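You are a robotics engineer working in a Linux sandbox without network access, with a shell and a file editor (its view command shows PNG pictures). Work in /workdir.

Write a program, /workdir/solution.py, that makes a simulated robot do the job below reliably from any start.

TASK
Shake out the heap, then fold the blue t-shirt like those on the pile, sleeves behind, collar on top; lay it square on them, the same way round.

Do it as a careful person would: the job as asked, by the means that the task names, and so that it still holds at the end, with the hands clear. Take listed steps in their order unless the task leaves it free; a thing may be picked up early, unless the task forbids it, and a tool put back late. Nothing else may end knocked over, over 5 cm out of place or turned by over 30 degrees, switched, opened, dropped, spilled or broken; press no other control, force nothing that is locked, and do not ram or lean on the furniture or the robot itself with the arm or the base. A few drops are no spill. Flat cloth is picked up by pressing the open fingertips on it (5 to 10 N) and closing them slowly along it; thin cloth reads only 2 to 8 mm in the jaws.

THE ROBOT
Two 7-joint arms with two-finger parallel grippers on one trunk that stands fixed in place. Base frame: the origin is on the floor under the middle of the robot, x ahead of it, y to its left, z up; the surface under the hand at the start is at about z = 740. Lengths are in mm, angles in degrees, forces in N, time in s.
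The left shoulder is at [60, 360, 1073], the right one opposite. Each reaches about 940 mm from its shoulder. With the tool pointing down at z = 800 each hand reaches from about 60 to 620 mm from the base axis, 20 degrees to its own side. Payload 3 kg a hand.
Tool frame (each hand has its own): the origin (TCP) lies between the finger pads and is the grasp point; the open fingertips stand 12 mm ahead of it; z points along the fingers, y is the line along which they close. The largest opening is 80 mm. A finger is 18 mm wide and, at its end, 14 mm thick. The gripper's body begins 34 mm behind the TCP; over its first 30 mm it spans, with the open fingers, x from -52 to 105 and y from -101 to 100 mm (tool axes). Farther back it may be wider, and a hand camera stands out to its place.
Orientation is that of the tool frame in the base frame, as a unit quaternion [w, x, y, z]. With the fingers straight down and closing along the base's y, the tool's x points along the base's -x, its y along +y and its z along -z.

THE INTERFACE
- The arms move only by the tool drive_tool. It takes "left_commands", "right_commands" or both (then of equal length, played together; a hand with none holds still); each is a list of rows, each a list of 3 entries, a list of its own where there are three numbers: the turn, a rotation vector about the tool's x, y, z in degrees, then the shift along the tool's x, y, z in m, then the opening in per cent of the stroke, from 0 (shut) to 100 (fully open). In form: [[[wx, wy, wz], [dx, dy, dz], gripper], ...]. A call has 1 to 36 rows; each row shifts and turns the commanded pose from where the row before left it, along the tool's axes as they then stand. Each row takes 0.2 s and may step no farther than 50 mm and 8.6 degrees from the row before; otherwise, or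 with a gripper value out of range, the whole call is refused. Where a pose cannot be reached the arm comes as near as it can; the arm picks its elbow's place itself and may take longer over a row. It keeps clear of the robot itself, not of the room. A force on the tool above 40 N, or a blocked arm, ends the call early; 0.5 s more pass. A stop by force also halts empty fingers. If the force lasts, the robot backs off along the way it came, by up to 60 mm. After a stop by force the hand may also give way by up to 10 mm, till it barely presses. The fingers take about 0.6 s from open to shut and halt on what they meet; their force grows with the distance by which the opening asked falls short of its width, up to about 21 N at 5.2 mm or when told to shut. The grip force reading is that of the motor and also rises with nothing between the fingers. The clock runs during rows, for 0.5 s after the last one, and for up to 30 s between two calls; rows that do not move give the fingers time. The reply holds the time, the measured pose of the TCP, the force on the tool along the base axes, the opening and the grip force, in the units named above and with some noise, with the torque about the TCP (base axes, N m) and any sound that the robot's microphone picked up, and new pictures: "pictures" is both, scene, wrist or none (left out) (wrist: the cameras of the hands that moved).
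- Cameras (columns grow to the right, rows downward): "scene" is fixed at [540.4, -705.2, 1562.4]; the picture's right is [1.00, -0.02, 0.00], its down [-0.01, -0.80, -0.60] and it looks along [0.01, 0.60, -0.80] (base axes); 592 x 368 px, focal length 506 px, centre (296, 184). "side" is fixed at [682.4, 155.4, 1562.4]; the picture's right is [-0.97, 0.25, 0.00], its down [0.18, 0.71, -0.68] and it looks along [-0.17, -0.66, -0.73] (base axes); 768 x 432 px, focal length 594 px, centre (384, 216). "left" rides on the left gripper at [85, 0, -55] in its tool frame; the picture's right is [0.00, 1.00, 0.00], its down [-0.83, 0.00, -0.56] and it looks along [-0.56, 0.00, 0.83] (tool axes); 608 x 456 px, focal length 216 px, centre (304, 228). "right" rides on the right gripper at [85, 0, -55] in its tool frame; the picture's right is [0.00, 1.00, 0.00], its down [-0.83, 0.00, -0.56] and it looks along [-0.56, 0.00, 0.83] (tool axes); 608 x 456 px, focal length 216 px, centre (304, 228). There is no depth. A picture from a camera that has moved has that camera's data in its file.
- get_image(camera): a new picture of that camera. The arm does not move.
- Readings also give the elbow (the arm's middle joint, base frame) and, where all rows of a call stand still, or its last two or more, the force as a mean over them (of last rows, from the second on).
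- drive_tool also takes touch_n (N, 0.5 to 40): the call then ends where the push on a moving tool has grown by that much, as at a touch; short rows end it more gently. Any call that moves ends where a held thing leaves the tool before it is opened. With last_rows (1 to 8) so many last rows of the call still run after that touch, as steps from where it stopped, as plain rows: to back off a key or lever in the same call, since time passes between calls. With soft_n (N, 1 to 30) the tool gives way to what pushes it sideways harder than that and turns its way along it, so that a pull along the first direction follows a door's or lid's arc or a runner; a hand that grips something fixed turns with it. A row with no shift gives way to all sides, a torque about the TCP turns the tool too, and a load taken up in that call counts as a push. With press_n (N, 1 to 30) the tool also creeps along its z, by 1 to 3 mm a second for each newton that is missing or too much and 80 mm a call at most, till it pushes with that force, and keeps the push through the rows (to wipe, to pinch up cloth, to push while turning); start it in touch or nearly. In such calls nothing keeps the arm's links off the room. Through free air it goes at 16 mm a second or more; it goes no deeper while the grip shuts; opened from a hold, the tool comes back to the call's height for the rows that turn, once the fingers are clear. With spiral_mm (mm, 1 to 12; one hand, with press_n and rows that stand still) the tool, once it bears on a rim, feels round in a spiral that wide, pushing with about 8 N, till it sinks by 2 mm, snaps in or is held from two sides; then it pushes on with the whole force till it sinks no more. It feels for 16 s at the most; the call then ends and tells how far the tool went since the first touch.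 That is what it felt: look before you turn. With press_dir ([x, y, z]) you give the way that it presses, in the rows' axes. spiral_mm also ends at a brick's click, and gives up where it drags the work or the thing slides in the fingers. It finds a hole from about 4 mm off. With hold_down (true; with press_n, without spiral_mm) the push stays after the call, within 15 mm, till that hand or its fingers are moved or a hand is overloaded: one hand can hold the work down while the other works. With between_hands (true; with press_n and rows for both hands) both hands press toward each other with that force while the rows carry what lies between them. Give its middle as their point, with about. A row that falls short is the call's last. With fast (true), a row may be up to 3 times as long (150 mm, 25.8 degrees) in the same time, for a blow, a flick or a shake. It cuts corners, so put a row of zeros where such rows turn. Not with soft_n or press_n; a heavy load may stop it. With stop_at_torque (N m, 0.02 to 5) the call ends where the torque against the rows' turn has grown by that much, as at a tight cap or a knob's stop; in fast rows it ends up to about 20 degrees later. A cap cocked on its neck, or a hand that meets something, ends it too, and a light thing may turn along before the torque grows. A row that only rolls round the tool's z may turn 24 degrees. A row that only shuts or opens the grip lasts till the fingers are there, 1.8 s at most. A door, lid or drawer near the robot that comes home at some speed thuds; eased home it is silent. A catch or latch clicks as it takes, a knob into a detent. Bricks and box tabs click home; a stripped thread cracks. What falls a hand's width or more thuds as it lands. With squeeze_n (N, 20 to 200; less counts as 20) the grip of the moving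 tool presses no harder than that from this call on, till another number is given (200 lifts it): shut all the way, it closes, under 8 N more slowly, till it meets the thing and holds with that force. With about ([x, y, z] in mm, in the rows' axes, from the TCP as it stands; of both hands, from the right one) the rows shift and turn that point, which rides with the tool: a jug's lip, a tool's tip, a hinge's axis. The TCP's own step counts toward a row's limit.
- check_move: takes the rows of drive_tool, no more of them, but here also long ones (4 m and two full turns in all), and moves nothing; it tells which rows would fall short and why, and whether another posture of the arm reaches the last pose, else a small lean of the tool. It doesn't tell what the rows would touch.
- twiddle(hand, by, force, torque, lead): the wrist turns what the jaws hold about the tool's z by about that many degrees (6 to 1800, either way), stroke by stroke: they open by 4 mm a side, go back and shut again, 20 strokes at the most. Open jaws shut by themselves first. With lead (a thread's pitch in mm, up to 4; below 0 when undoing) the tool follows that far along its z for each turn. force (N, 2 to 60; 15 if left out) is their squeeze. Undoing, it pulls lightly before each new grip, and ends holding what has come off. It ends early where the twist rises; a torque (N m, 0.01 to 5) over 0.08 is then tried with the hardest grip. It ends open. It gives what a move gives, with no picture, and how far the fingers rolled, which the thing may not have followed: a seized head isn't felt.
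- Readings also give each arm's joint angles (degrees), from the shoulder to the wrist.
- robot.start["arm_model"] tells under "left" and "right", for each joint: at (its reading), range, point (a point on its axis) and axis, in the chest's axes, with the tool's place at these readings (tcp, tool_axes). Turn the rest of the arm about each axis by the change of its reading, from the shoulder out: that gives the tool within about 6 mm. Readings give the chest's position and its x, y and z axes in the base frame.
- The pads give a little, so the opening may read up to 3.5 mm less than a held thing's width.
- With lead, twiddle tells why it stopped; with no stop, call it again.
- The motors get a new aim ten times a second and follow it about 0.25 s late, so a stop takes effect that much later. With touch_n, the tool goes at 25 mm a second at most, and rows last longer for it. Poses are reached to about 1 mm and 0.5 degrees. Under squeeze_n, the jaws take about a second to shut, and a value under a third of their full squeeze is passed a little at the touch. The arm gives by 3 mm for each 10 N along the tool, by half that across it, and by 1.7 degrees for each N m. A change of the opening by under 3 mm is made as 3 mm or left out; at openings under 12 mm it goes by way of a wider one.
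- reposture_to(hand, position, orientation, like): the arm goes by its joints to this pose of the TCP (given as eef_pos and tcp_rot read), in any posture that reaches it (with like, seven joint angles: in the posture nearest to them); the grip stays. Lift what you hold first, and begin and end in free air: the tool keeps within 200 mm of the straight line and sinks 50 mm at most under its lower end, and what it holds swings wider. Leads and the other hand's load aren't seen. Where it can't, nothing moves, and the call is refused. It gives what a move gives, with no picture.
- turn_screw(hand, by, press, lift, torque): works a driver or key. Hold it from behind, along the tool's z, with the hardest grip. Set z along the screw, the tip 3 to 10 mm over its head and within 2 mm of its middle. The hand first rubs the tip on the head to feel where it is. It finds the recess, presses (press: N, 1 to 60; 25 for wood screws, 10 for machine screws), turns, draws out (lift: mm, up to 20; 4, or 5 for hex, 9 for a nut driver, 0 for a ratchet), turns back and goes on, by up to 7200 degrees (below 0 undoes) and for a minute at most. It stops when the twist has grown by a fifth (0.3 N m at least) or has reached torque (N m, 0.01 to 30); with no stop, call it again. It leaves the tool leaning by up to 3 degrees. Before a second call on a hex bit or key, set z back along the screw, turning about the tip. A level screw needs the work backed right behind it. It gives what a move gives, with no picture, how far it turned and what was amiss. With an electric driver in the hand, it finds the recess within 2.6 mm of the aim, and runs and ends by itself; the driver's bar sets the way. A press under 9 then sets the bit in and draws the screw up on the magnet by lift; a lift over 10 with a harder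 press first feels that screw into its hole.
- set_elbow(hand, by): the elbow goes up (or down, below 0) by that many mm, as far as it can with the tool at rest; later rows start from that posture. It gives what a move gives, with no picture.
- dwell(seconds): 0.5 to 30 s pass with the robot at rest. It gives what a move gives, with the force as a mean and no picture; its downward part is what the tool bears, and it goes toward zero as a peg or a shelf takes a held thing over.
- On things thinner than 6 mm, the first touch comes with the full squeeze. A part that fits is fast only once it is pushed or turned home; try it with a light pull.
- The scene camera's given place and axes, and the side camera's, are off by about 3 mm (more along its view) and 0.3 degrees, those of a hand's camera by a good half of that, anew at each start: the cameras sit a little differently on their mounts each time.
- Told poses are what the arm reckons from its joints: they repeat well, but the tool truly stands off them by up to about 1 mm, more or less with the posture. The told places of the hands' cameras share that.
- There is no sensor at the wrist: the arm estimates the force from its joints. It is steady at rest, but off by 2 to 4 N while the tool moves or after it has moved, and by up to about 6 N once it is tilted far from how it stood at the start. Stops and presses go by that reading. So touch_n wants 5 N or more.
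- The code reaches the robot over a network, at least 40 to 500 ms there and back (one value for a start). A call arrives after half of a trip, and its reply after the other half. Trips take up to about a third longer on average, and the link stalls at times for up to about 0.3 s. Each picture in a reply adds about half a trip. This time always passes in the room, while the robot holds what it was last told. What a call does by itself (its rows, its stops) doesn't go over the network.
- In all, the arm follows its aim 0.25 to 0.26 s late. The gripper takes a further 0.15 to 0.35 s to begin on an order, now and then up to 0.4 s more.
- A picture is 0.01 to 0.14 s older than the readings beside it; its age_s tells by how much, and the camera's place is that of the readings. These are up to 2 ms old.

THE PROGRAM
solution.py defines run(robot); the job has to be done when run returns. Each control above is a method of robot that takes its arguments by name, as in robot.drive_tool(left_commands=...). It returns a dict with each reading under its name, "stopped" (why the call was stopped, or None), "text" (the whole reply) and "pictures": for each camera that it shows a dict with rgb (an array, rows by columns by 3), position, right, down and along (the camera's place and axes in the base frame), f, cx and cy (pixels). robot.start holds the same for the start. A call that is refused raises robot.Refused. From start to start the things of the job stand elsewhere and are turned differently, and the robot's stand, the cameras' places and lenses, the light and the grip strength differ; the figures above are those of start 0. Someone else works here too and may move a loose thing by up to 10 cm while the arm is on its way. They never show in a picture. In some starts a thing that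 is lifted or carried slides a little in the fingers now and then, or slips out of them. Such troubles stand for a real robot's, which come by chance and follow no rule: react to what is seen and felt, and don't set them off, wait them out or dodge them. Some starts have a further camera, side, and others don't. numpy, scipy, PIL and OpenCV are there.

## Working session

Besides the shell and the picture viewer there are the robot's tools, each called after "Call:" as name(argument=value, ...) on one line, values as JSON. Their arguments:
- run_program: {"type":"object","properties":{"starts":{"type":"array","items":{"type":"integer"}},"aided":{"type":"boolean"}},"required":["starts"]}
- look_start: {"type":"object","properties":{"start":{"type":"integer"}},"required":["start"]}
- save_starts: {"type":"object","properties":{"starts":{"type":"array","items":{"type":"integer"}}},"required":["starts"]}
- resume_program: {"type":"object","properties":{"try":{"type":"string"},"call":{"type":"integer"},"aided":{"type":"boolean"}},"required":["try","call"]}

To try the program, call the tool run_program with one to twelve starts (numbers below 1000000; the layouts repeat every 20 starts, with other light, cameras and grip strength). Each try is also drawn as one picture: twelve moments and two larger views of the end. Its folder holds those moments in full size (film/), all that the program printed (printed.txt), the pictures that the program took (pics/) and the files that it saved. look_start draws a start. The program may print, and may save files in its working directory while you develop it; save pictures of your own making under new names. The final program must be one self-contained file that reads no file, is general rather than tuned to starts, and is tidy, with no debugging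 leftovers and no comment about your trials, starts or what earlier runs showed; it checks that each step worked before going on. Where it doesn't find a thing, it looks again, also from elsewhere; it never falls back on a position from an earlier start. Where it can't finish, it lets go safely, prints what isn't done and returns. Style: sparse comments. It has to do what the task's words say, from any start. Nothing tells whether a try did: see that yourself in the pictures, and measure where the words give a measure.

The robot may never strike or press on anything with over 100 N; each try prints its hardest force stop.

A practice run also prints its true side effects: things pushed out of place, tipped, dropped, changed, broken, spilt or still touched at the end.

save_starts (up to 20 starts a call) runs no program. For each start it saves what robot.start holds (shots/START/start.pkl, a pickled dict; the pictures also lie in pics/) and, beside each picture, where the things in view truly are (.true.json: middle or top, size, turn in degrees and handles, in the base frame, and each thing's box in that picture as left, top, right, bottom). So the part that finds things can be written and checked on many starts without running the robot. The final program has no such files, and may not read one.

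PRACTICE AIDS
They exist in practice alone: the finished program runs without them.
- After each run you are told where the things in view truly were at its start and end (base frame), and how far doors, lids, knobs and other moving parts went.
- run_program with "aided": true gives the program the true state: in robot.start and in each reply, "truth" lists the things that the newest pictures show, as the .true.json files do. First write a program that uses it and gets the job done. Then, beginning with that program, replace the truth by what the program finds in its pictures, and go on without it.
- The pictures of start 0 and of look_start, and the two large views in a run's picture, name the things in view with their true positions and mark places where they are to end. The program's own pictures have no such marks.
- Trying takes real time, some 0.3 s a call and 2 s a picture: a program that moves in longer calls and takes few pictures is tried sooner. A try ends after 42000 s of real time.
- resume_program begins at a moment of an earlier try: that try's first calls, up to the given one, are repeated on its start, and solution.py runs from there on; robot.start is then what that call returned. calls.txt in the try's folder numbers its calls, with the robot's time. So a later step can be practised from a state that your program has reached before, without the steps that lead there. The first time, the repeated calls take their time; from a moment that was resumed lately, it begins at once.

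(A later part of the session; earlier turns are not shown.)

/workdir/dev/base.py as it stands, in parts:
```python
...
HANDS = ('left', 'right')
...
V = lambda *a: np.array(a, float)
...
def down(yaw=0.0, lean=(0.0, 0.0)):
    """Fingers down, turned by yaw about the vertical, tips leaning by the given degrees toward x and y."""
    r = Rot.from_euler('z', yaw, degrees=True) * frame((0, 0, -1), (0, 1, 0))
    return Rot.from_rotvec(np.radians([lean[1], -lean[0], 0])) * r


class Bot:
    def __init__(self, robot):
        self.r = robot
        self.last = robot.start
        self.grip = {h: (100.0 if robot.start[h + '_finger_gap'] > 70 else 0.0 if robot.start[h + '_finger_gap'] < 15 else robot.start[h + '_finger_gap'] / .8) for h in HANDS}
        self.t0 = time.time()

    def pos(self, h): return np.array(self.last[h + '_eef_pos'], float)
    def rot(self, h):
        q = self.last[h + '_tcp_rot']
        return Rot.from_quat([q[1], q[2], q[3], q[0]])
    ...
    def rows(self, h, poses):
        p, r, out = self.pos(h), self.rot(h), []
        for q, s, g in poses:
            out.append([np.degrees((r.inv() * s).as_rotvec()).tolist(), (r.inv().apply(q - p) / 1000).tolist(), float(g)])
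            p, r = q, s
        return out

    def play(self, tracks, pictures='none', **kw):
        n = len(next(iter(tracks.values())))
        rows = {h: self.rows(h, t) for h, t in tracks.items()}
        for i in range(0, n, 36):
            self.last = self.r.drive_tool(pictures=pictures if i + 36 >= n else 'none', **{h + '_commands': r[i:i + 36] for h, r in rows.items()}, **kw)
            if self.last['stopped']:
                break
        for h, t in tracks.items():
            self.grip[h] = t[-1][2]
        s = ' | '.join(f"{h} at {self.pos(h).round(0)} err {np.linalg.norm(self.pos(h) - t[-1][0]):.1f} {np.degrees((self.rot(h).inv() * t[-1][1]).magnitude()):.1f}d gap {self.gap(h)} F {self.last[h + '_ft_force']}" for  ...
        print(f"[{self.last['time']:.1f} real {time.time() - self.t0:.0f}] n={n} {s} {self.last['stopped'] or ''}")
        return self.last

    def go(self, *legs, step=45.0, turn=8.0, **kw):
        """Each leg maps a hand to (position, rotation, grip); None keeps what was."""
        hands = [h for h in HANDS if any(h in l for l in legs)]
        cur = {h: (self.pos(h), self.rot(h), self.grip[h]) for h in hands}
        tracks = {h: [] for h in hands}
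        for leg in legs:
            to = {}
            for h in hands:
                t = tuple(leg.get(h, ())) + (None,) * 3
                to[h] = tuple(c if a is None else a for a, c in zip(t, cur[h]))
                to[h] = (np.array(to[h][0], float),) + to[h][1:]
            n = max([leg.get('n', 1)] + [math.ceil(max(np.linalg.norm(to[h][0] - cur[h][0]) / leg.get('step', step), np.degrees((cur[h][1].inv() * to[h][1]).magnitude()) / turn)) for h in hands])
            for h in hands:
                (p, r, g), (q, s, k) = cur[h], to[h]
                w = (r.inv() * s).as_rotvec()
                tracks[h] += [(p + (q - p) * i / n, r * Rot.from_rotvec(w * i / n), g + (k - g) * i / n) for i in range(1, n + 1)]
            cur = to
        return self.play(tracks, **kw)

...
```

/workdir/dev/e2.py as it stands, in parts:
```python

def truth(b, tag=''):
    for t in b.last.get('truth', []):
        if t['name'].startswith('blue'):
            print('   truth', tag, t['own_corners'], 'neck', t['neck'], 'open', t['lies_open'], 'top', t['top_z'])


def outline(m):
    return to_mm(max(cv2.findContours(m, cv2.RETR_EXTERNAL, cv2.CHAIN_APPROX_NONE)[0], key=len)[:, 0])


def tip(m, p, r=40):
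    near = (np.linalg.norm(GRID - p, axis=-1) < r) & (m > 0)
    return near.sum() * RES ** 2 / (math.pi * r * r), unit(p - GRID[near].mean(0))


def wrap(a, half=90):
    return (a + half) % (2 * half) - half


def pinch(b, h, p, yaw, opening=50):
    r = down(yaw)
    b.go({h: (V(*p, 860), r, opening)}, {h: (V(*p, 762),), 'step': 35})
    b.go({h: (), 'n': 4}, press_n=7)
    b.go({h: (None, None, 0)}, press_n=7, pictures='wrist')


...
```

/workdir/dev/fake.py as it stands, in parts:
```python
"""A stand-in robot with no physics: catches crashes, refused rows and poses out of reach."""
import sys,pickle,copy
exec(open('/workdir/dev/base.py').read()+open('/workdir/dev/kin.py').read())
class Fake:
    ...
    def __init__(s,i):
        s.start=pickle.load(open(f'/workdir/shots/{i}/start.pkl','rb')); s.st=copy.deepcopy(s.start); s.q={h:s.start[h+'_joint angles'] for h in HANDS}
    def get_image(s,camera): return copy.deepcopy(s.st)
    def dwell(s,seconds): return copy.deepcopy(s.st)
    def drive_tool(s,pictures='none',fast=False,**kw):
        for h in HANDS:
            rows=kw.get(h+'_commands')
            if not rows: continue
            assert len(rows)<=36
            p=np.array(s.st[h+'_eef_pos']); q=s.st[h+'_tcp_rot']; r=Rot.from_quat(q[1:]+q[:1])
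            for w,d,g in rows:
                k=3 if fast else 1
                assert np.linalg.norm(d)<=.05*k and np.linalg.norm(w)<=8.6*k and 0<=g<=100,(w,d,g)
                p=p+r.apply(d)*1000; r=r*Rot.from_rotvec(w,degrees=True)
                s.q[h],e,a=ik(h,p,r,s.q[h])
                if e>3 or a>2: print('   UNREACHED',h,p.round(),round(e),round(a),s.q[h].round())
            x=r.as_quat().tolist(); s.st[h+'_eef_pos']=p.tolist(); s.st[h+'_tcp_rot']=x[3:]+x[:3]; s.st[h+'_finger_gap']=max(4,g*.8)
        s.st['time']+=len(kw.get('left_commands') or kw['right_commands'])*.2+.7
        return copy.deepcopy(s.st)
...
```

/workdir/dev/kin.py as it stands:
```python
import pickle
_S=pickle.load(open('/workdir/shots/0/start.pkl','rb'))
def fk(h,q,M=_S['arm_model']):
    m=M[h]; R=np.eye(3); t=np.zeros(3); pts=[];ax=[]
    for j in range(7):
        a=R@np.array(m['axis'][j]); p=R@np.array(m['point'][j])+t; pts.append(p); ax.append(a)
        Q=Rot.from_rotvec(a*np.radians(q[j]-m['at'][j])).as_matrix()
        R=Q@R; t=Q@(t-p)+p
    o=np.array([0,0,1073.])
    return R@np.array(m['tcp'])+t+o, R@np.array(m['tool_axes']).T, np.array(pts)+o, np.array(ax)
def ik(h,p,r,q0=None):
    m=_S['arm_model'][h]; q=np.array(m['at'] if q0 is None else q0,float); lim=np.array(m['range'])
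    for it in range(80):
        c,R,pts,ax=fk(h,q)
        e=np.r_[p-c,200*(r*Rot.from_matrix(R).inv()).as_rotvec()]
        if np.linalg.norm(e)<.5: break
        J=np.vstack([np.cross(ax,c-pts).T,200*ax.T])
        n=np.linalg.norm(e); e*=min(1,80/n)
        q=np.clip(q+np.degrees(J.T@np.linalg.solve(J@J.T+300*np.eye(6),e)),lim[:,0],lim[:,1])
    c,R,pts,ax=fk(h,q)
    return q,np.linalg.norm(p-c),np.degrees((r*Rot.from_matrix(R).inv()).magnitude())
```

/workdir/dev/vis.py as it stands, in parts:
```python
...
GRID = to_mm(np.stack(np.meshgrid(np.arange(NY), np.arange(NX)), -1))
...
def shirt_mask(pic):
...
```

View /workdir/view/a.png

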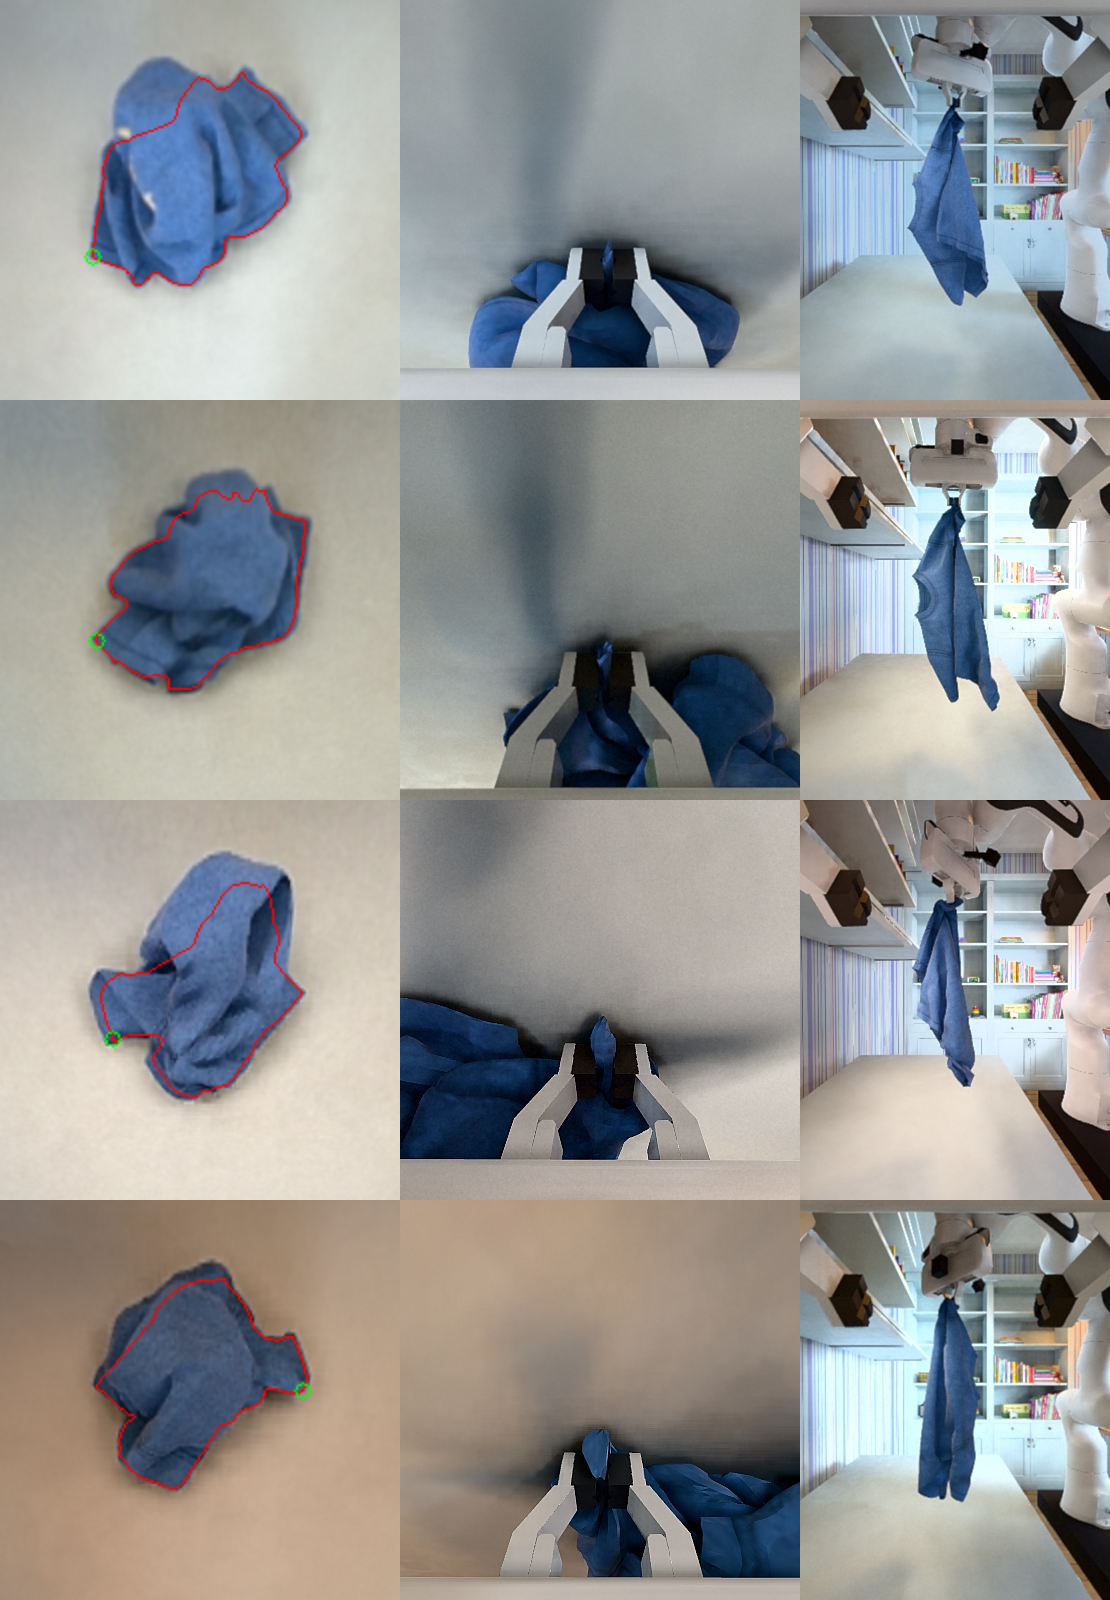

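```bash
cd /workdir; python3 - <<'E'
s=open('dev/base.py').read()
s=s.replace("        self.t0 = time.time()\n","        self.t0 = time.time()\n        self.aim = {h: (self.pos(h), self.rot(h)) for h in HANDS}\n")
s=s.replace("p, r, out = self.pos(h), self.rot(h), []","(p, r), out = self.aim[h], []")
s=s.replace("            self.grip[h] = t[-1][2]\n","""            self.grip[h] = t[-1][2]
            off = np.linalg.norm(self.pos(h) - t[-1][0]) > 7 or (self.rot(h).inv() * t[-1][1]).magnitude() > .04
            self.aim[h] = (self.pos(h), self.rot(h)) if off or self.last['stopped'] or 'press_n' in kw or 'touch_n' in kw else t[-1][:2]
""")
s=s.replace("cur = {h: (self.pos(h), self.rot(h), self.grip[h]) for h in hands}","cur = {h: (*self.aim[h], self.grip[h]) for h in hands}")
s=s.replace("err {np.linalg.norm(self.pos(h) - t[-1][0]):.1f}","err {(self.pos(h) - t[-1][0]).round(0)}")
open('dev/base.py','w').write(s)
s=open('dev/e2.py').read()
open('dev/util.py','w').write(s[:s.index('def pinch')].replace("def truth(b, tag=''):\n    for t in b.last.get('truth', []):","def truth(r, tag=''):\n    for t in r.get('truth', []):").replace("t['top_z'])\n","t['top_z'])\n            return np.array(t['own_corners'])\n"))
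s=open('dev/fake.py').read()
s=s.replace("def get_image(s,camera): return copy.deepcopy(s.st)","def get_image(s,camera): return {'pictures':s.st['pictures'],'truth':s.st['truth']}")
s=s.replace("s.st=copy.deepcopy(s.start);","s.start['truth']=json.load(open(f'/workdir/shots/{i}/pics/000_left.true.json'))['things']; s.st=copy.deepcopy(s.start);").replace("import sys,","import sys,json,")
open('dev/fake.py','w').write(s)
E
cat > dev/e3.py <<'E'

def pinch(b, h, p, yaw, opening=50, mode=0):
    r = down(yaw)
    b.go({h: (V(*p, 860), r, opening)}, {h: (V(*p, 759),), 'step': 35})
    b.go({h: (), 'n': 3}, press_n=7)
    if mode:
        b.go({h: (None, None, 0)}, pictures='wrist')
    else:
        b.go({h: (None, None, 0)}, press_n=7, pictures='wrist')


def shake(b, hands, d, n=2, **kw):
    p = {h: b.aim[h][0] for h in hands}
    legs = []
    for i in range(n):
        legs += [{h: (p[h] + d,) for h in hands}, {'n': 1}, {h: (p[h],) for h in hands}, {'n': 1}]
    b.go(*legs, {'n': 2}, step=150, fast=True, **kw)


def save(name, m, rgb):
    rgb = rgb.copy()
    cv2.drawContours(rgb, cv2.findContours(m, 0, 1)[0], -1, (255, 0, 0), 1)
    cv2.imwrite(name + '.png', rgb[..., ::-1])


def run(robot):
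    import os
    no = int(os.getcwd().split('start')[-1]) if 'start' in os.getcwd() else 0
    print('clock', time.time())
    b = Bot(robot)
    r = b.go({'left': (V(400, -20, 1120), down(0)), 'right': (V(480, -340, 1150), down(0))}, pictures='wrist')
    m, rgb, seen = shirt_mask(r['pictures']['right'])
    for pic in (r['pictures']['left'], robot.start['pictures']['left'], robot.start['pictures']['right']):
        m2, _, s2 = shirt_mask(pic)
        m &= (m2 > 0) | ~s2
    save('map0', m, rgb)
    pts = outline(m)[::3]
    c = GRID[m > 0].mean(0)
    p = pts[np.argmin([tip(m, p)[0] - np.linalg.norm(p - c) / 1000 + (p[0] > 690) for p in pts])]
    out = tip(m, p)[1]
    print('tip', p, out)
    a = math.degrees(math.atan2(out[1], out[0]))
    yaw = wrap(a)
    end = -90 if abs(wrap(a - yaw, 180)) < 1 else 90
    b.go({'left': (V(400, 200, 1100),)})
    pinch(b, 'right', p - out * 18, yaw, mode=no % 2)
    truth(b.last, 'pinched')
    b.go({'right': (b.pos('right') + V(0, 0, 100),)}, {'right': (V(480, -150, 1290), down(end * .99))}, {'n': 3})
    if no % 3 == 0:
        shake(b, ['right'], V(0, 0, 70))
    b.go({'right': (V(480, -170, 1220),)}, {'right': (V(480, -560, 810),)}, {'right': (V(480, -640, 775),), 'left': (V(420, -130, 1000), down(-45))}, pictures='both')
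    own = truth(b.last, 'laid')
    m, rgb, seen = shirt_mask(b.last['pictures']['left'])
    save('map1', m, rgb)
    p = max(own[2:], key=lambda q: q[1])[:2]
    out = tip(m, p, 60)[1]
    a = float(np.clip(math.degrees(math.atan2(out[1], out[0])), 45, 135))
    print('second', p, out)
    pinch(b, 'left', p - out * 18, a - 180, mode=no % 2)
    truth(b.last, 'pinched')
    span = 420
    at = lambda x, z, lean=0: {'left': (V(x, -300 + span / 2, z), down(-90, (lean, 0))), 'right': (V(x, -300 - span / 2, z), down(end, (lean, 0)))}
    b.go({h: (b.pos(h) + V(0, 0, 100),) for h in HANDS}, at(480, 1150), {'n': 2}, pictures='both')
    truth(b.last, 'T')
    shake(b, HANDS, V(0, 0, 90), pictures='both')
    truth(b.last, 'T shaken')
    if (no // 2) % 2:
        b.go(at(310, 1120), {'n': 2}, at(320, 1050), at(590, 790), at(640, 765))
    else:
        b.go(at(640, 1120, 20), {'n': 2}, at(630, 1050, 20), at(360, 790), at(320, 765))
    b.go({h: (None, None, 50) for h in HANDS}, {h: (b.pos(h) + V(0, 0, 100),) for h in HANDS},
         {'left': (V(400, 50, 1100), down(-20)), 'right': (V(370, -300, 1180), down(0))}, {h: (None, None, 100) for h in HANDS}, pictures='both')
    truth(b.last, 'flat')
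    save('map2', *shirt_mask(b.last['pictures']['right'])[:2])
    robot.dwell(seconds=2); print(time.time() - b.t0)
    robot.dwell(seconds=2); print(time.time() - b.t0)
    print('clock', time.time())
E
cat dev/base.py dev/vis.py dev/util.py dev/e3.py > solution.py; python3 dev/fake.py 0 | cut -c1-220
```

```text
clock 1798916864.3251102
[1.7 real 0] n=5 left at [ 400.  -20. 1120.] err [0. 0. 0.] 0.0d gap 80.0 F [0.0, 0.0, 0.0] | right at [ 480. -340. 1150.] err [0. 0. 0.] 0.0d gap 80.0 F [0.0, 0.0, 0.0] 
tip [ 586. -190.] [-0.44178639  0.89712028]
[3.4 real 1] n=5 left at [ 400.  200. 1100.] err [0. 0. 0.] 0.0d gap 80.0 F [0.0, 0.0, 0.0] 
[6.3 real 1] n=11 right at [ 594. -206.  759.] err [0. 0. 0.] 0.0d gap 40.0 F [0.0, 0.0, 0.0] 
[7.6 real 1] n=3 right at [ 594. -206.  759.] err [0. 0. 0.] 0.0d gap 40.0 F [0.0, 0.0, 0.0] 
[8.5 real 1] n=1 right at [ 594. -206.  759.] err [0. 0. 0.] 0.0d gap 4 F [0.0, 0.0, 0.0] 
   truth pinched [[574.0, -295.0, 741.0], [646.0, -286.0, 741.0], [702.0, -389.0, 741.0], [598.0, -214.0, 741.0]] neck [737.0, -313.0, 745.0] open 0.2 top 851.0
[14.4 real 1] n=26 right at [ 480. -150. 1290.] err [0. 0. 0.] 0.0d gap 4 F [0.0, 0.0, 0.0] 
[17.1 real 1] n=10 right at [ 480. -150. 1290.] err [0. 0. 0.] 0.0d gap 4 F [0.0, 0.0, 0.0] 
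[22.4 real 1] n=23 left at [ 420. -130. 1000.] err [0. 0. 0.] 0.0d gap 80.0 F [0.0, 0.0, 0.0] | right at [ 480. -640.  775.] err [0. 0. 0.] 0.0d gap 4 F [0.0, 0.0, 0.0] 
   truth laid [[574.0, -295.0, 741.0], [646.0, -286.0, 741.0], [702.0, -389.0, 741.0], [598.0, -214.0, 741.0]] neck [737.0, -313.0, 745.0] open 0.2 top 851.0
second [ 598. -214.] [-0.45159762  0.89222172]
[24.9 real 1] n=9 left at [ 606. -230.  759.] err [0. 0. 0.] 0.0d gap 40.0 F [0.0, 0.0, 0.0] 
[26.2 real 1] n=3 left at [ 606. -230.  759.] err [0. 0. 0.] 0.0d gap 40.0 F [0.0, 0.0, 0.0] 
[27.1 real 1] n=1 left at [ 606. -230.  759.] err [0. 0. 0.] 0.0d gap 4 F [0.0, 0.0, 0.0] 
   truth pinched [[574.0, -295.0, 741.0], [646.0, -286.0, 741.0], [702.0, -389.0, 741.0], [598.0, -214.0, 741.0]] neck [737.0, -313.0, 745.0] open 0.2 top 851.0
   UNREACHED left [ 590. -213.  895.] 235 34 [ 47.  99.   0.   6.  -0. 109. -19.]
   UNREACHED left [ 575. -195.  932.] 268 49 [ 47.  99.   0.   6.  -0. 124. -23.]
   UNREACHED left [ 559. -178.  968.] 287 61 [ 47.  99.   0.   6.  -0. 136. -26.]
   UNREACHED left [ 543. -160. 1004.] 298 70 [ 47.  99.   0.   6.  -1. 145. -30.]
   UNREACHED left [ 527. -143. 1041.] 306 78 [ 47.  99.   0.   6.  -1. 153. -33.]
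   UNREACHED left [ 512. -125. 1077.] 312 84 [ 47.  99.   1.   6.  -1. 159. -37.]
   UNREACHED left [ 496. -108. 1114.] 319 90 [ 48.  99.   1.   6.  -2. 165. -41.]
   UNREACHED left [ 480.  -90. 1150.] 323 94 [ 48.  98.   1.   6.  -4. 170. -46.]
   UNREACHED left [ 480.  -90. 1150.] 323 94 [ 48.  98.   1.   6.  -5. 170. -47.]
   UNREACHED left [ 480.  -90. 1150.] 323 94 [ 49.  98.   1.   6.  -6. 170. -48.]
[30.4 real 1] n=13 left at [ 480.  -90. 1150.] err [0. 0. 0.] 0.0d gap 4 F [0.0, 0.0, 0.0] | right at [ 480. -510. 1150.] err [0. 0. 0.] 0.0d gap 4 F [0.0, 0.0, 0.0] 
   truth T [[574.0, -295.0, 741.0], [646.0, -286.0, 741.0], [702.0, -389.0, 741.0], [598.0, -214.0, 741.0]] neck [737.0, -313.0, 745.0] open 0.2 top 851.0
   UNREACHED left [ 480.  -90. 1240.] 258 64 [ 49.  80.   2.   6.  -6. 158. -46.]
   UNREACHED left [ 480.  -90. 1240.] 258 64 [ 49.  80.   2.   6.  -6. 158. -46.]
   UNREACHED left [ 480.  -90. 1150.] 323 94 [ 49.  98.   2.   6.  -9. 170. -50.]
   UNREACHED left [ 480.  -90. 1150.] 324 94 [ 50.  99.   2.   6. -12. 169. -52.]
   UNREACHED left [ 480.  -90. 1240.] 258 64 [ 50.  80.   4.   6. -10. 158. -49.]
   UNREACHED left [ 480.  -90. 1240.] 258 64 [ 50.  80.   5.   6. -12. 158. -49.]
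   UNREACHED left [ 480.  -90. 1150.] 325 94 [ 51.  99.   4.   6. -17. 169. -56.]
   UNREACHED left [ 480.  -90. 1150.] 326 94 [ 52.  99.   4.   6. -21. 169. -58.]
   UNREACHED left [ 480.  -90. 1150.] 325 94 [ 54.  99.   6.   6. -25. 168. -62.]
   UNREACHED left [ 480.  -90. 1150.] 325 94 [ 55.  99.   7.   6. -30. 167. -65.]
[33.1 real 2] n=10 left at [ 480.  -90. 1150.] err [0. 0. 0.] 0.0d gap 4 F [0.0, 0.0, 0.0] | right at [ 480. -510. 1150.] err [0. 0. 0.] 0.0d gap 4 F [0.0, 0.0, 0.0] 
   truth T shaken [[574.0, -295.0, 741.0], [646.0, -286.0, 741.0], [702.0, -389.0, 741.0], [598.0, -214.0, 741.0]] neck [737.0, -313.0, 745.0] open 0.2 top 851.0
   UNREACHED left [ 520.  -90. 1142.] 337 92 [ 54.  99.   7.   6. -35. 161. -70.]
   UNREACHED left [ 560.  -90. 1135.] 350 91 [ 53.  99.   8.   6. -39. 155. -74.]
   UNREACHED left [ 600.  -90. 1128.] 363 90 [ 53.  99.   9.   6. -41. 149. -77.]
   UNREACHED left [ 640.  -90. 1120.] 376 89 [ 52.  99.  10.   6. -42. 142. -80.]
   UNREACHED left [ 640.  -90. 1120.] 376 89 [ 52.  99.  10.   6. -44. 142. -80.]
   UNREACHED left [ 640.  -90. 1120.] 376 89 [ 53.  99.  11.   6. -45. 141. -81.]
   UNREACHED left [ 635.  -90. 1085.] 349 88 [ 55.  99.  12.   6. -45. 139. -80.]
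   UNREACHED left [ 630.  -90. 1050.] 323 86 [ 56.  99.  13.   6. -45. 137. -80.]
   UNREACHED left [ 600.  -90. 1021.] 288 86 [ 58.  99.  13.   6. -45. 138. -78.]
   UNREACHED left [570. -90. 992.] 254 85 [ 60.  99.  12.   6. -45. 140. -76.]
   UNREACHED left [540. -90. 963.] 222 85 [ 62.  99.  12.   6. -45. 142. -74.]
   UNREACHED left [510. -90. 934.] 192 85 [ 64.  99.  12.   6. -44. 144. -72.]
   UNREACHED left [480. -90. 906.] 165 85 [ 67.  99.  12.   6. -43. 145. -70.]
   UNREACHED left [450. -90. 877.] 142 85 [ 69.  99.  12.   6. -42. 147. -67.]
   UNREACHED left [420. -90. 848.] 126 84 [ 72.  99.  12.   6. -41. 149. -64.]
   UNREACHED left [390. -90. 819.] 118 84 [ 74.  99.  12.   6. -39. 150. -61.]
   UNREACHED left [360. -90. 790.] 120 85 [ 77.  99.  12.   6. -37. 152. -57.]
   UNREACHED left [340. -90. 778.] 120 85 [ 79.  99.  11.   6. -37. 153. -55.]
   UNREACHED left [320. -90. 765.] 126 86 [ 81.  99.  11.   6. -37. 153. -53.]
[37.6 real 2] n=19 left at [320. -90. 765.] err [ 0. -0.  0.] 0.0d gap 4 F [0.0, 0.0, 0.0] | right at [ 320. -510.  765.] err [0. 0. 0.] 0.0d gap 4 F [0.0, 0.0, 0.0] 
   UNREACHED left [320. -90. 765.] 126 86 [ 81.  99.  11.   6. -38. 153. -53.]
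   UNREACHED left [320. -90. 798.] 115 87 [ 81.  99.  11.   6. -39. 155. -55.]
   UNREACHED left [320. -90. 832.] 113 89 [ 81.  99.  11.   6. -42. 156. -57.]
   UNREACHED left [320. -90. 865.] 119 91 [ 82.  99.  12.   6. -46. 157. -59.]
   UNREACHED left [327. -78. 885.] 127 92 [ 82.  99.  12.   6. -49. 158. -57.]
   UNREACHED left [333. -67. 904.] 137 94 [ 82.  99.  12.   6. -53. 159. -55.]
   UNREACHED left [340. -55. 924.] 148 95 [ 82.  99.  13.   6. -56. 160. -53.]
   UNREACHED left [347. -43. 943.] 159 96 [ 82.  99.  13.   6. -59. 160. -50.]
   UNREACHED left [353. -32. 963.] 169 97 [ 81.  99.  13.   6. -62. 161. -48.]
   UNREACHED left [360. -20. 982.] 178 98 [ 80.  99.  13.   6. -65. 162. -45.]
   UNREACHED left [ 367.   -8. 1002.] 188 99 [ 79.  99.  13.   6. -67. 162. -43.]
   UNREACHED left [ 373.    3. 1022.] 197 100 [ 78.  99.  12.   6. -69. 163. -40.]
   UNREACHED left [ 380.   15. 1041.] 206 101 [ 76.  99.  12.   6. -71. 164. -37.]
   UNREACHED left [ 387.   27. 1061.] 215 101 [ 74.  99.  12.   6. -73. 164. -35.]
   UNREACHED left [ 393.   38. 1080.] 224 102 [ 72.  99.  12.   6. -74. 165. -32.]
   UNREACHED left [ 400.   50. 1100.] 233 102 [ 70.  99.  11.   6. -76. 166. -30.]
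   UNREACHED left [ 400.   50. 1100.] 236 102 [ 71.  99.  12.   6. -76. 166. -30.]
   UNREACHED right [ 324. -492.  891.] 6 1 [ -32.  -23.    7.  174.    6.   29. -113.]
[41.7 real 2] n=17 left at [ 400.   50. 1100.] err [0. 0. 0.] 0.0d gap 80.0 F [0.0, 0.0, 0.0] | right at [ 370. -300. 1180.] err [0. 0. 0.] 0.0d gap 80.0 F [0.0, 0.0, 0.0] 
   truth flat [[574.0, -295.0, 741.0], [646.0, -286.0, 741.0], [702.0, -389.0, 741.0], [598.0, -214.0, 741.0]] neck [737.0, -313.0, 745.0] open 0.2 top 851.0
2.309175729751587
2.3095200061798096
clock 1798916866.6346567
```

```bash
cd /workdir; sed -i "s/                if e>3 or a>2: print/                if e>3 or a>2: s.q[h],e,a=ik(h,p,r)\n                if e>3 or a>2: print/" dev/fake.py; python3 dev/fake.py 0 | grep UNR
```

```text
(no output)
```

Call:
run_program(starts=[0,1,2,3,4,6,7,8,10,15,17,19], aided=true)

```text
start 0: the program ran to its end; ended at 59 s after 17 calls; force stops 0; side effects: none; picture: runs/004_start0/film.png
truly, at the start (base frame, mm): blue t-shirt middle [653.0, -291.0, 772.0], its own corners (two of the hem, then the upper outer ends) [[574.0, -295.0, 741.0], [646.0, -286.0, 741.0], [702.0, -389.0, 741.0], [598.0, -214.0, 741.0]], the middle of its top edge [737.0, -313.0, 745.0], 20% lying open; folded pink t-shirt middle [602.0, 95.0, 771.0], turned -100.0 degrees; folded yellow t-shirt middle [604.0, 89.0, 750.0], turned -101.0 degrees; washing basket middle [883.0, 101.0, 770.0], turned -95.0 degrees
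truly, at the end (base frame, mm): blue t-shirt middle [368.0, -257.0, 754.0], its own corners (two of the hem, then the upper outer ends) [[521.0, -280.0, 754.0], [398.0, -68.0, 749.0], [349.0, -64.0, 742.0], [351.0, -516.0, 741.0]], the middle of its top edge [410.0, -285.0, 742.0], 38% lying open; folded pink t-shirt middle [602.0, 95.0, 771.0], turned -100.0 degrees; folded yellow t-shirt middle [604.0, 89.0, 750.0], turned -101.0 degrees
0.3, -1.7, 6.8] 
   truth pinched [[574.0, -294.0, 741.0], [646.0, -286.0, 741.0], [702.0, -389.0, 741.0], [601.0, -209.0, 741.0]] neck [737.0, -313.0, 745.0] open 0.2 top 848.0
[21.7 real 341] n=25 right at [ 479. -151. 1287.] err [-1. -1. -3.] 0.4d gap 3.9 F [0.1, -0.4, -1.4] 
[24.4 real 382] n=10 right at [ 479. -152. 1287.] err [-1. -2. -3.] 0.3d gap 3.9 F [1.2, 0.4, 0.5] 
[30.4 real 478] n=23 left at [ 420. -129. 1000.] err [ 0.  1. -0.] 0.1d gap 80.1 F [0.7, 1.2, -2.3] | right at [ 480. -638.  770.] err [ 0.  2. -5.] 0.2d gap 3.9 F [-0.2, -0.4, -0.5] 
   truth laid [[469.0, -427.0, 741.0], [549.0, -235.0, 744.0], [473.0, -238.0, 741.0], [488.0, -642.0, 742.0]] neck [408.0, -409.0, 742.0] open 0.39 top 776.0
second [ 473. -238.] [-0.41273406  0.91085158]
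[33.8 real 526] n=8 left at [ 480. -254.  760.] err [-1.  0.  1.] 0.2d gap 40.0 F [0.1, 0.2, 1.2] 
[35.1 real 547] n=3 left at [ 481. -255.  758.] err [ 1. -1. -1.] 0.2d gap 40.0 F [-0.4, 1.9, 5.9] 
[37.0 real 586] n=1 left at [ 480. -256.  758.] err [-1. -1.  0.] 0.2d gap 8.3 F [-0.6, 0.1, 5.9] 
   truth pinched [[469.0, -426.0, 741.0], [536.0, -235.0, 749.0], [470.0, -236.0, 741.0], [488.0, -642.0, 743.0]] neck [408.0, -409.0, 742.0] open 0.38 top 776.0
[40.4 real 651] n=13 left at [ 481.  -90. 1146.] err [ 1.  0. -4.] 0.4d gap 8.1 F [-1.0, -1.3, -3.2] | right at [ 480. -510. 1145.] err [-0.  0. -5.] 0.5d gap 3.6 F [1.9, 0.4, -1.6] 
   truth T [[509.0, -278.0, 916.0], [505.0, -77.0, 1073.0], [483.0, -67.0, 1118.0], [485.0, -522.0, 1113.0]] neck [443.0, -288.0, 1010.0] open 0.21 top 1147.0
[43.4 real 709] n=10 left at [ 481.  -89. 1146.] err [ 1.  1. -4.] 0.2d gap 8.1 F [0.8, -0.1, -1.2] | right at [ 480. -510. 1146.] err [ 0. -0. -4.] 0.5d gap 3.6 F [0.2, -0.1, -0.9] 
   truth T shaken [[504.0, -278.0, 915.0], [503.0, -77.0, 1072.0], [483.0, -67.0, 1118.0], [484.0, -522.0, 1114.0]] neck [439.0, -289.0, 1012.0] open 0.21 top 1146.0
[48.2 real 801] n=19 left at [320. -88. 762.] err [-0.  2. -3.] 0.1d gap 7.5 F [-1.3, -1.2, 2.3] | right at [ 320. -508.  761.] err [ 0.  2. -4.] 0.7d gap 3.6 F [0.8, 0.1, 0.9] 
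[53.6 real 831] n=17 left at [ 401.   51. 1096.] err [ 1.  1. -4.] 0.3d gap 80.1 F [-0.2, 0.0, -1.7] | right at [ 370. -300. 1177.] err [-0. -0. -3.] 0.4d gap 79.8 F [0.7, 0.9, 1.1] 
   truth flat [[521.0, -280.0, 754.0], [398.0, -68.0, 749.0], [349.0, -64.0, 742.0], [351.0, -516.0, 741.0]] neck [410.0, -285.0, 742.0] open 0.38 top 778.0
833.1572239398956
834.6789610385895
clock 1798917764.5398042

start 1: the program ran to its end; ended at 51 s after 16 calls; force stops 0; side effects: none; picture: runs/004_start1/film.png
truly, at the start (base frame, mm): blue t-shirt middle [653.0, -291.0, 772.0], its own corners (two of the hem, then the upper outer ends) [[574.0, -295.0, 741.0], [646.0, -286.0, 741.0], [702.0, -389.0, 741.0], [598.0, -214.0, 741.0]], the middle of its top edge [737.0, -313.0, 745.0], 20% lying open; folded pink t-shirt middle [616.0, 90.0, 771.0], turned -88.0 degrees; folded yellow t-shirt middle [620.0, 92.0, 750.0], turned -89.0 degrees
truly, at the end (base frame, mm): blue t-shirt middle [333.0, -198.0, 754.0], its own corners (two of the hem, then the upper outer ends) [[476.0, -295.0, 744.0], [397.0, -51.0, 743.0], [325.0, -61.0, 747.0], [291.0, -369.0, 764.0]], the middle of its top edge [420.0, -257.0, 742.0], 39% lying open; folded pink t-shirt middle [616.0, 90.0, 771.0], turned -88.0 degrees; folded yellow t-shirt middle [620.0, 92.0, 750.0], turned -89.0 degrees
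5, 7.0] 
[10.2 real 115] n=1 right at [ 595. -210.  756.] err [-0.  0.  0.] 0.6d gap 4.3 F [-1.5, 1.5, 8.1] 
   truth pinched [[574.0, -295.0, 741.0], [646.0, -286.0, 741.0], [702.0, -389.0, 741.0], [597.0, -214.0, 750.0]] neck [737.0, -313.0, 745.0] open 0.2 top 844.0
[16.0 real 275] n=25 right at [ 479. -152. 1285.] err [-1. -2. -5.] 0.5d gap 3.9 F [-1.0, 1.1, -0.9] 
[21.3 real 411] n=23 left at [ 419. -131. 1000.] err [-1. -1.  0.] 0.2d gap 80.0 F [-0.2, -0.2, -1.0] | right at [ 478. -640.  769.] err [-2.  0. -6.] 0.6d gap 3.9 F [-0.5, 2.0, 1.8] 
   truth laid [[446.0, -431.0, 744.0], [566.0, -269.0, 742.0], [486.0, -287.0, 741.0], [478.0, -638.0, 763.0]] neck [431.0, -478.0, 747.0] open 0.32 top 794.0
second [ 486. -287.] [-0.33056395  0.9437836 ]
[24.3 real 481] n=9 left at [ 492. -304.  760.] err [-0. -0.  1.] 0.3d gap 40.2 F [-0.1, -0.5, 2.0] 
[25.6 real 508] n=3 left at [ 492. -305.  758.] err [ 0. -1. -0.] 0.5d gap 39.8 F [0.5, 1.0, 6.5] 
[27.7 real 558] n=1 left at [ 492. -306.  759.] err [ 0. -1.  0.] 0.2d gap 7.0 F [-0.7, -0.4, 6.3] 
   truth pinched [[447.0, -429.0, 744.0], [551.0, -269.0, 742.0], [487.0, -285.0, 741.0], [477.0, -638.0, 762.0]] neck [430.0, -476.0, 747.0] open 0.3 top 790.0
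[31.3 real 642] n=14 left at [ 476.  -94. 1149.] err [-4. -4. -1.] 0.4d gap 6.6 F [-0.9, -10.6, -2.3] | right at [ 477. -507. 1145.] err [-3.  3. -5.] 0.5d gap 3.9 F [-1.7, 11.0, -0.4] 
   truth T [[509.0, -292.0, 982.0], [506.0, -65.0, 1076.0], [478.0, -75.0, 1126.0], [477.0, -505.0, 1138.0]] neck [467.0, -299.0, 1027.0] open 0.21 top 1164.0
[34.2 real 715] n=10 left at [ 477.  -94. 1150.] err [-3. -4. -0.] 0.4d gap 6.6 F [0.5, -11.0, -1.3] | right at [ 477. -507. 1145.] err [-3.  3. -5.] 0.4d gap 3.9 F [-2.4, 10.1, -0.1] 
   truth T shaken [[507.0, -294.0, 982.0], [505.0, -65.0, 1076.0], [478.0, -75.0, 1127.0], [477.0, -506.0, 1138.0]] neck [468.0, -300.0, 1026.0] open 0.2 top 1164.0
[39.0 real 829] n=19 left at [320. -92. 766.] err [ 0. -2.  1.] 0.5d gap 6.6 F [0.7, -10.7, -0.6] | right at [ 319. -507.  760.] err [-1.  3. -5.] 0.8d gap 3.5 F [1.2, 10.6, 3.9] 
[45.0 real 864] n=17 left at [ 398.   48. 1099.] err [-2. -2. -1.] 0.5d gap 79.6 F [0.7, -1.3, -0.3] | right at [ 368. -300. 1175.] err [-2. -0. -5.] 0.4d gap 80.0 F [-2.7, -0.2, -0.3] 
   truth flat [[476.0, -295.0, 744.0], [397.0, -51.0, 743.0], [325.0, -61.0, 747.0], [291.0, -369.0, 764.0]] neck [420.0, -257.0, 742.0] open 0.39 top 799.0
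865.9976453781128
867.3974661827087
clock 1798917798.58779

start 2: the program ran to its end; ended at 60 s after 16 calls; force stops 0; side effects: none; picture: runs/004_start2/film.png
truly, at the start (base frame, mm): blue t-shirt middle [647.0, -309.0, 772.0], its own corners (two of the hem, then the upper outer ends) [[726.0, -305.0, 741.0], [654.0, -314.0, 741.0], [598.0, -211.0, 741.0], [702.0, -386.0, 741.0]], the middle of its top edge [563.0, -287.0, 745.0], 21% lying open; folded pink t-shirt middle [588.0, 101.0, 771.0], turned -83.0 degrees; folded yellow t-shirt middle [592.0, 107.0, 750.0], turned -84.0 degrees
truly, at the end (base frame, mm): blue t-shirt middle [578.0, -259.0, 748.0], its own corners (two of the hem, then the upper outer ends) [[560.0, -28.0, 743.0], [552.0, -220.0, 776.0], [638.0, -514.0, 750.0], [449.0, -101.0, 750.0]], the middle of its top edge [462.0, -350.0, 742.0], 58% lying open; folded pink t-shirt middle [588.0, 101.0, 771.0], turned -83.0 degrees; folded yellow t-shirt middle [592.0, 107.0, 750.0], turned -84.0 degrees
 F [-1.1, -0.1, 6.8] 
[16.3 real 212] n=1 right at [ 605. -214.  756.] err [0. 1. 0.] 0.1d gap 3.9 F [-2.6, 0.7, 8.0] 
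   truth pinched [[726.0, -305.0, 741.0], [654.0, -313.0, 741.0], [605.0, -213.0, 746.0], [702.0, -386.0, 741.0]] neck [563.0, -287.0, 745.0] open 0.2 top 840.0
[22.8 real 351] n=29 right at [ 479. -152. 1287.] err [-1. -2. -3.] 0.5d gap 3.7 F [0.0, 3.1, -1.3] 
[28.8 real 469] n=23 left at [ 420. -129. 1001.] err [0. 1. 1.] 0.3d gap 80.0 F [0.3, -1.1, -1.4] | right at [ 478. -639.  770.] err [-2.  1. -5.] 0.5d gap 3.7 F [0.0, -0.7, 1.7] 
   truth laid [[547.0, -174.0, 742.0], [373.0, -342.0, 742.0], [479.0, -639.0, 760.0], [458.0, -250.0, 741.0]] neck [432.0, -431.0, 741.0] open 0.35 top 782.0
second [ 458. -250.] [-0.44076108  0.89762446]
[31.4 real 511] n=8 left at [ 466. -266.  761.] err [-0.  0.  2.] 0.4d gap 39.6 F [0.4, -0.4, 0.8] 
[32.6 real 533] n=3 left at [ 466. -266.  760.] err [ 0. -0.  1.] 0.5d gap 39.6 F [-0.3, 0.2, 5.8] 
[38.2 real 703] n=1 left at [ 467. -267.  760.] err [ 1. -1.  0.] 0.3d gap 6.7 F [1.1, 0.3, 7.1] 
   truth pinched [[536.0, -177.0, 751.0], [381.0, -330.0, 742.0], [479.0, -639.0, 760.0], [459.0, -255.0, 741.0]] neck [432.0, -430.0, 742.0] open 0.32 top 783.0
[41.6 real 778] n=13 left at [ 481.  -90. 1146.] err [ 1. -0. -4.] 0.3d gap 6.2 F [0.5, -4.9, -2.0] | right at [ 478. -509. 1146.] err [-2.  1. -4.] 0.3d gap 3.7 F [-0.2, 3.6, -0.3] 
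   truth T [[524.0, -41.0, 1035.0], [452.0, -178.0, 1046.0], [478.0, -509.0, 1137.0], [459.0, -108.0, 927.0]] neck [456.0, -345.0, 960.0] open 0.19 top 1149.0
[44.4 real 821] n=10 left at [ 481.  -90. 1147.] err [ 1. -0. -3.] 0.2d gap 6.2 F [0.3, -4.0, 0.2] | right at [ 477. -509. 1146.] err [-3.  1. -4.] 0.4d gap 3.7 F [0.3, 5.1, -0.8] 
   truth T shaken [[522.0, -40.0, 1036.0], [451.0, -178.0, 1047.0], [478.0, -509.0, 1137.0], [462.0, -106.0, 927.0]] neck [456.0, -345.0, 960.0] open 0.18 top 1150.0
[49.2 real 880] n=19 left at [640. -90. 762.] err [ 0.  0. -2.] 0.4d gap 6.2 F [-0.5, -2.0, -0.2] | right at [ 640. -508.  762.] err [ 0.  2. -3.] 0.5d gap 3.7 F [-1.1, 1.6, 0.4] 
[54.8 real 901] n=17 left at [ 401.   49. 1096.] err [ 1. -1. -4.] 0.4d gap 80.0 F [0.1, -0.8, -0.4] | right at [ 367. -302. 1176.] err [-3. -2. -4.] 0.3d gap 79.8 F [-0.3, -1.1, 1.5] 
   truth flat [[560.0, -28.0, 743.0], [552.0, -220.0, 776.0], [638.0, -514.0, 750.0], [449.0, -101.0, 750.0]] neck [462.0, -350.0, 742.0] open 0.58 top 778.0
902.8082203865051
904.1666219234467
clock 1798917810.1583614

start 3: the program ran to its end; ended at 59 s after 17 calls; force stops 0; side effects: none; picture: runs/004_start3/film.png
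truly, at the start (base frame, mm): blue t-shirt middle [647.0, -259.0, 772.0], its own corners (two of the hem, then the upper outer ends) [[726.0, -255.0, 741.0], [654.0, -264.0, 741.0], [598.0, -161.0, 741.0], [702.0, -336.0, 741.0]], the middle of its top edge [563.0, -237.0, 745.0], 21% lying open; folded pink t-shirt middle [589.0, 163.0, 771.0], turned -88.0 degrees; folded yellow t-shirt middle [592.0, 164.0, 750.0], turned -89.0 degrees
truly, at the end (base frame, mm): blue t-shirt middle [526.0, -304.0, 748.0], its own corners (two of the hem, then the upper outer ends) [[324.0, -152.0, 744.0], [339.0, -472.0, 746.0], [641.0, -522.0, 749.0], [641.0, -68.0, 760.0]], the middle of its top edge [533.0, -304.0, 749.0], 70% lying open; folded pink t-shirt middle [589.0, 163.0, 771.0], turned -88.0 degrees; folded yellow t-shirt middle [592.0, 164.0, 750.0], turned -89.0 degrees
0.7, 1.4, 6.2] 
   truth pinched [[726.0, -255.0, 741.0], [654.0, -263.0, 741.0], [605.0, -161.0, 746.0], [702.0, -336.0, 741.0]] neck [563.0, -237.0, 745.0] open 0.2 top 847.0
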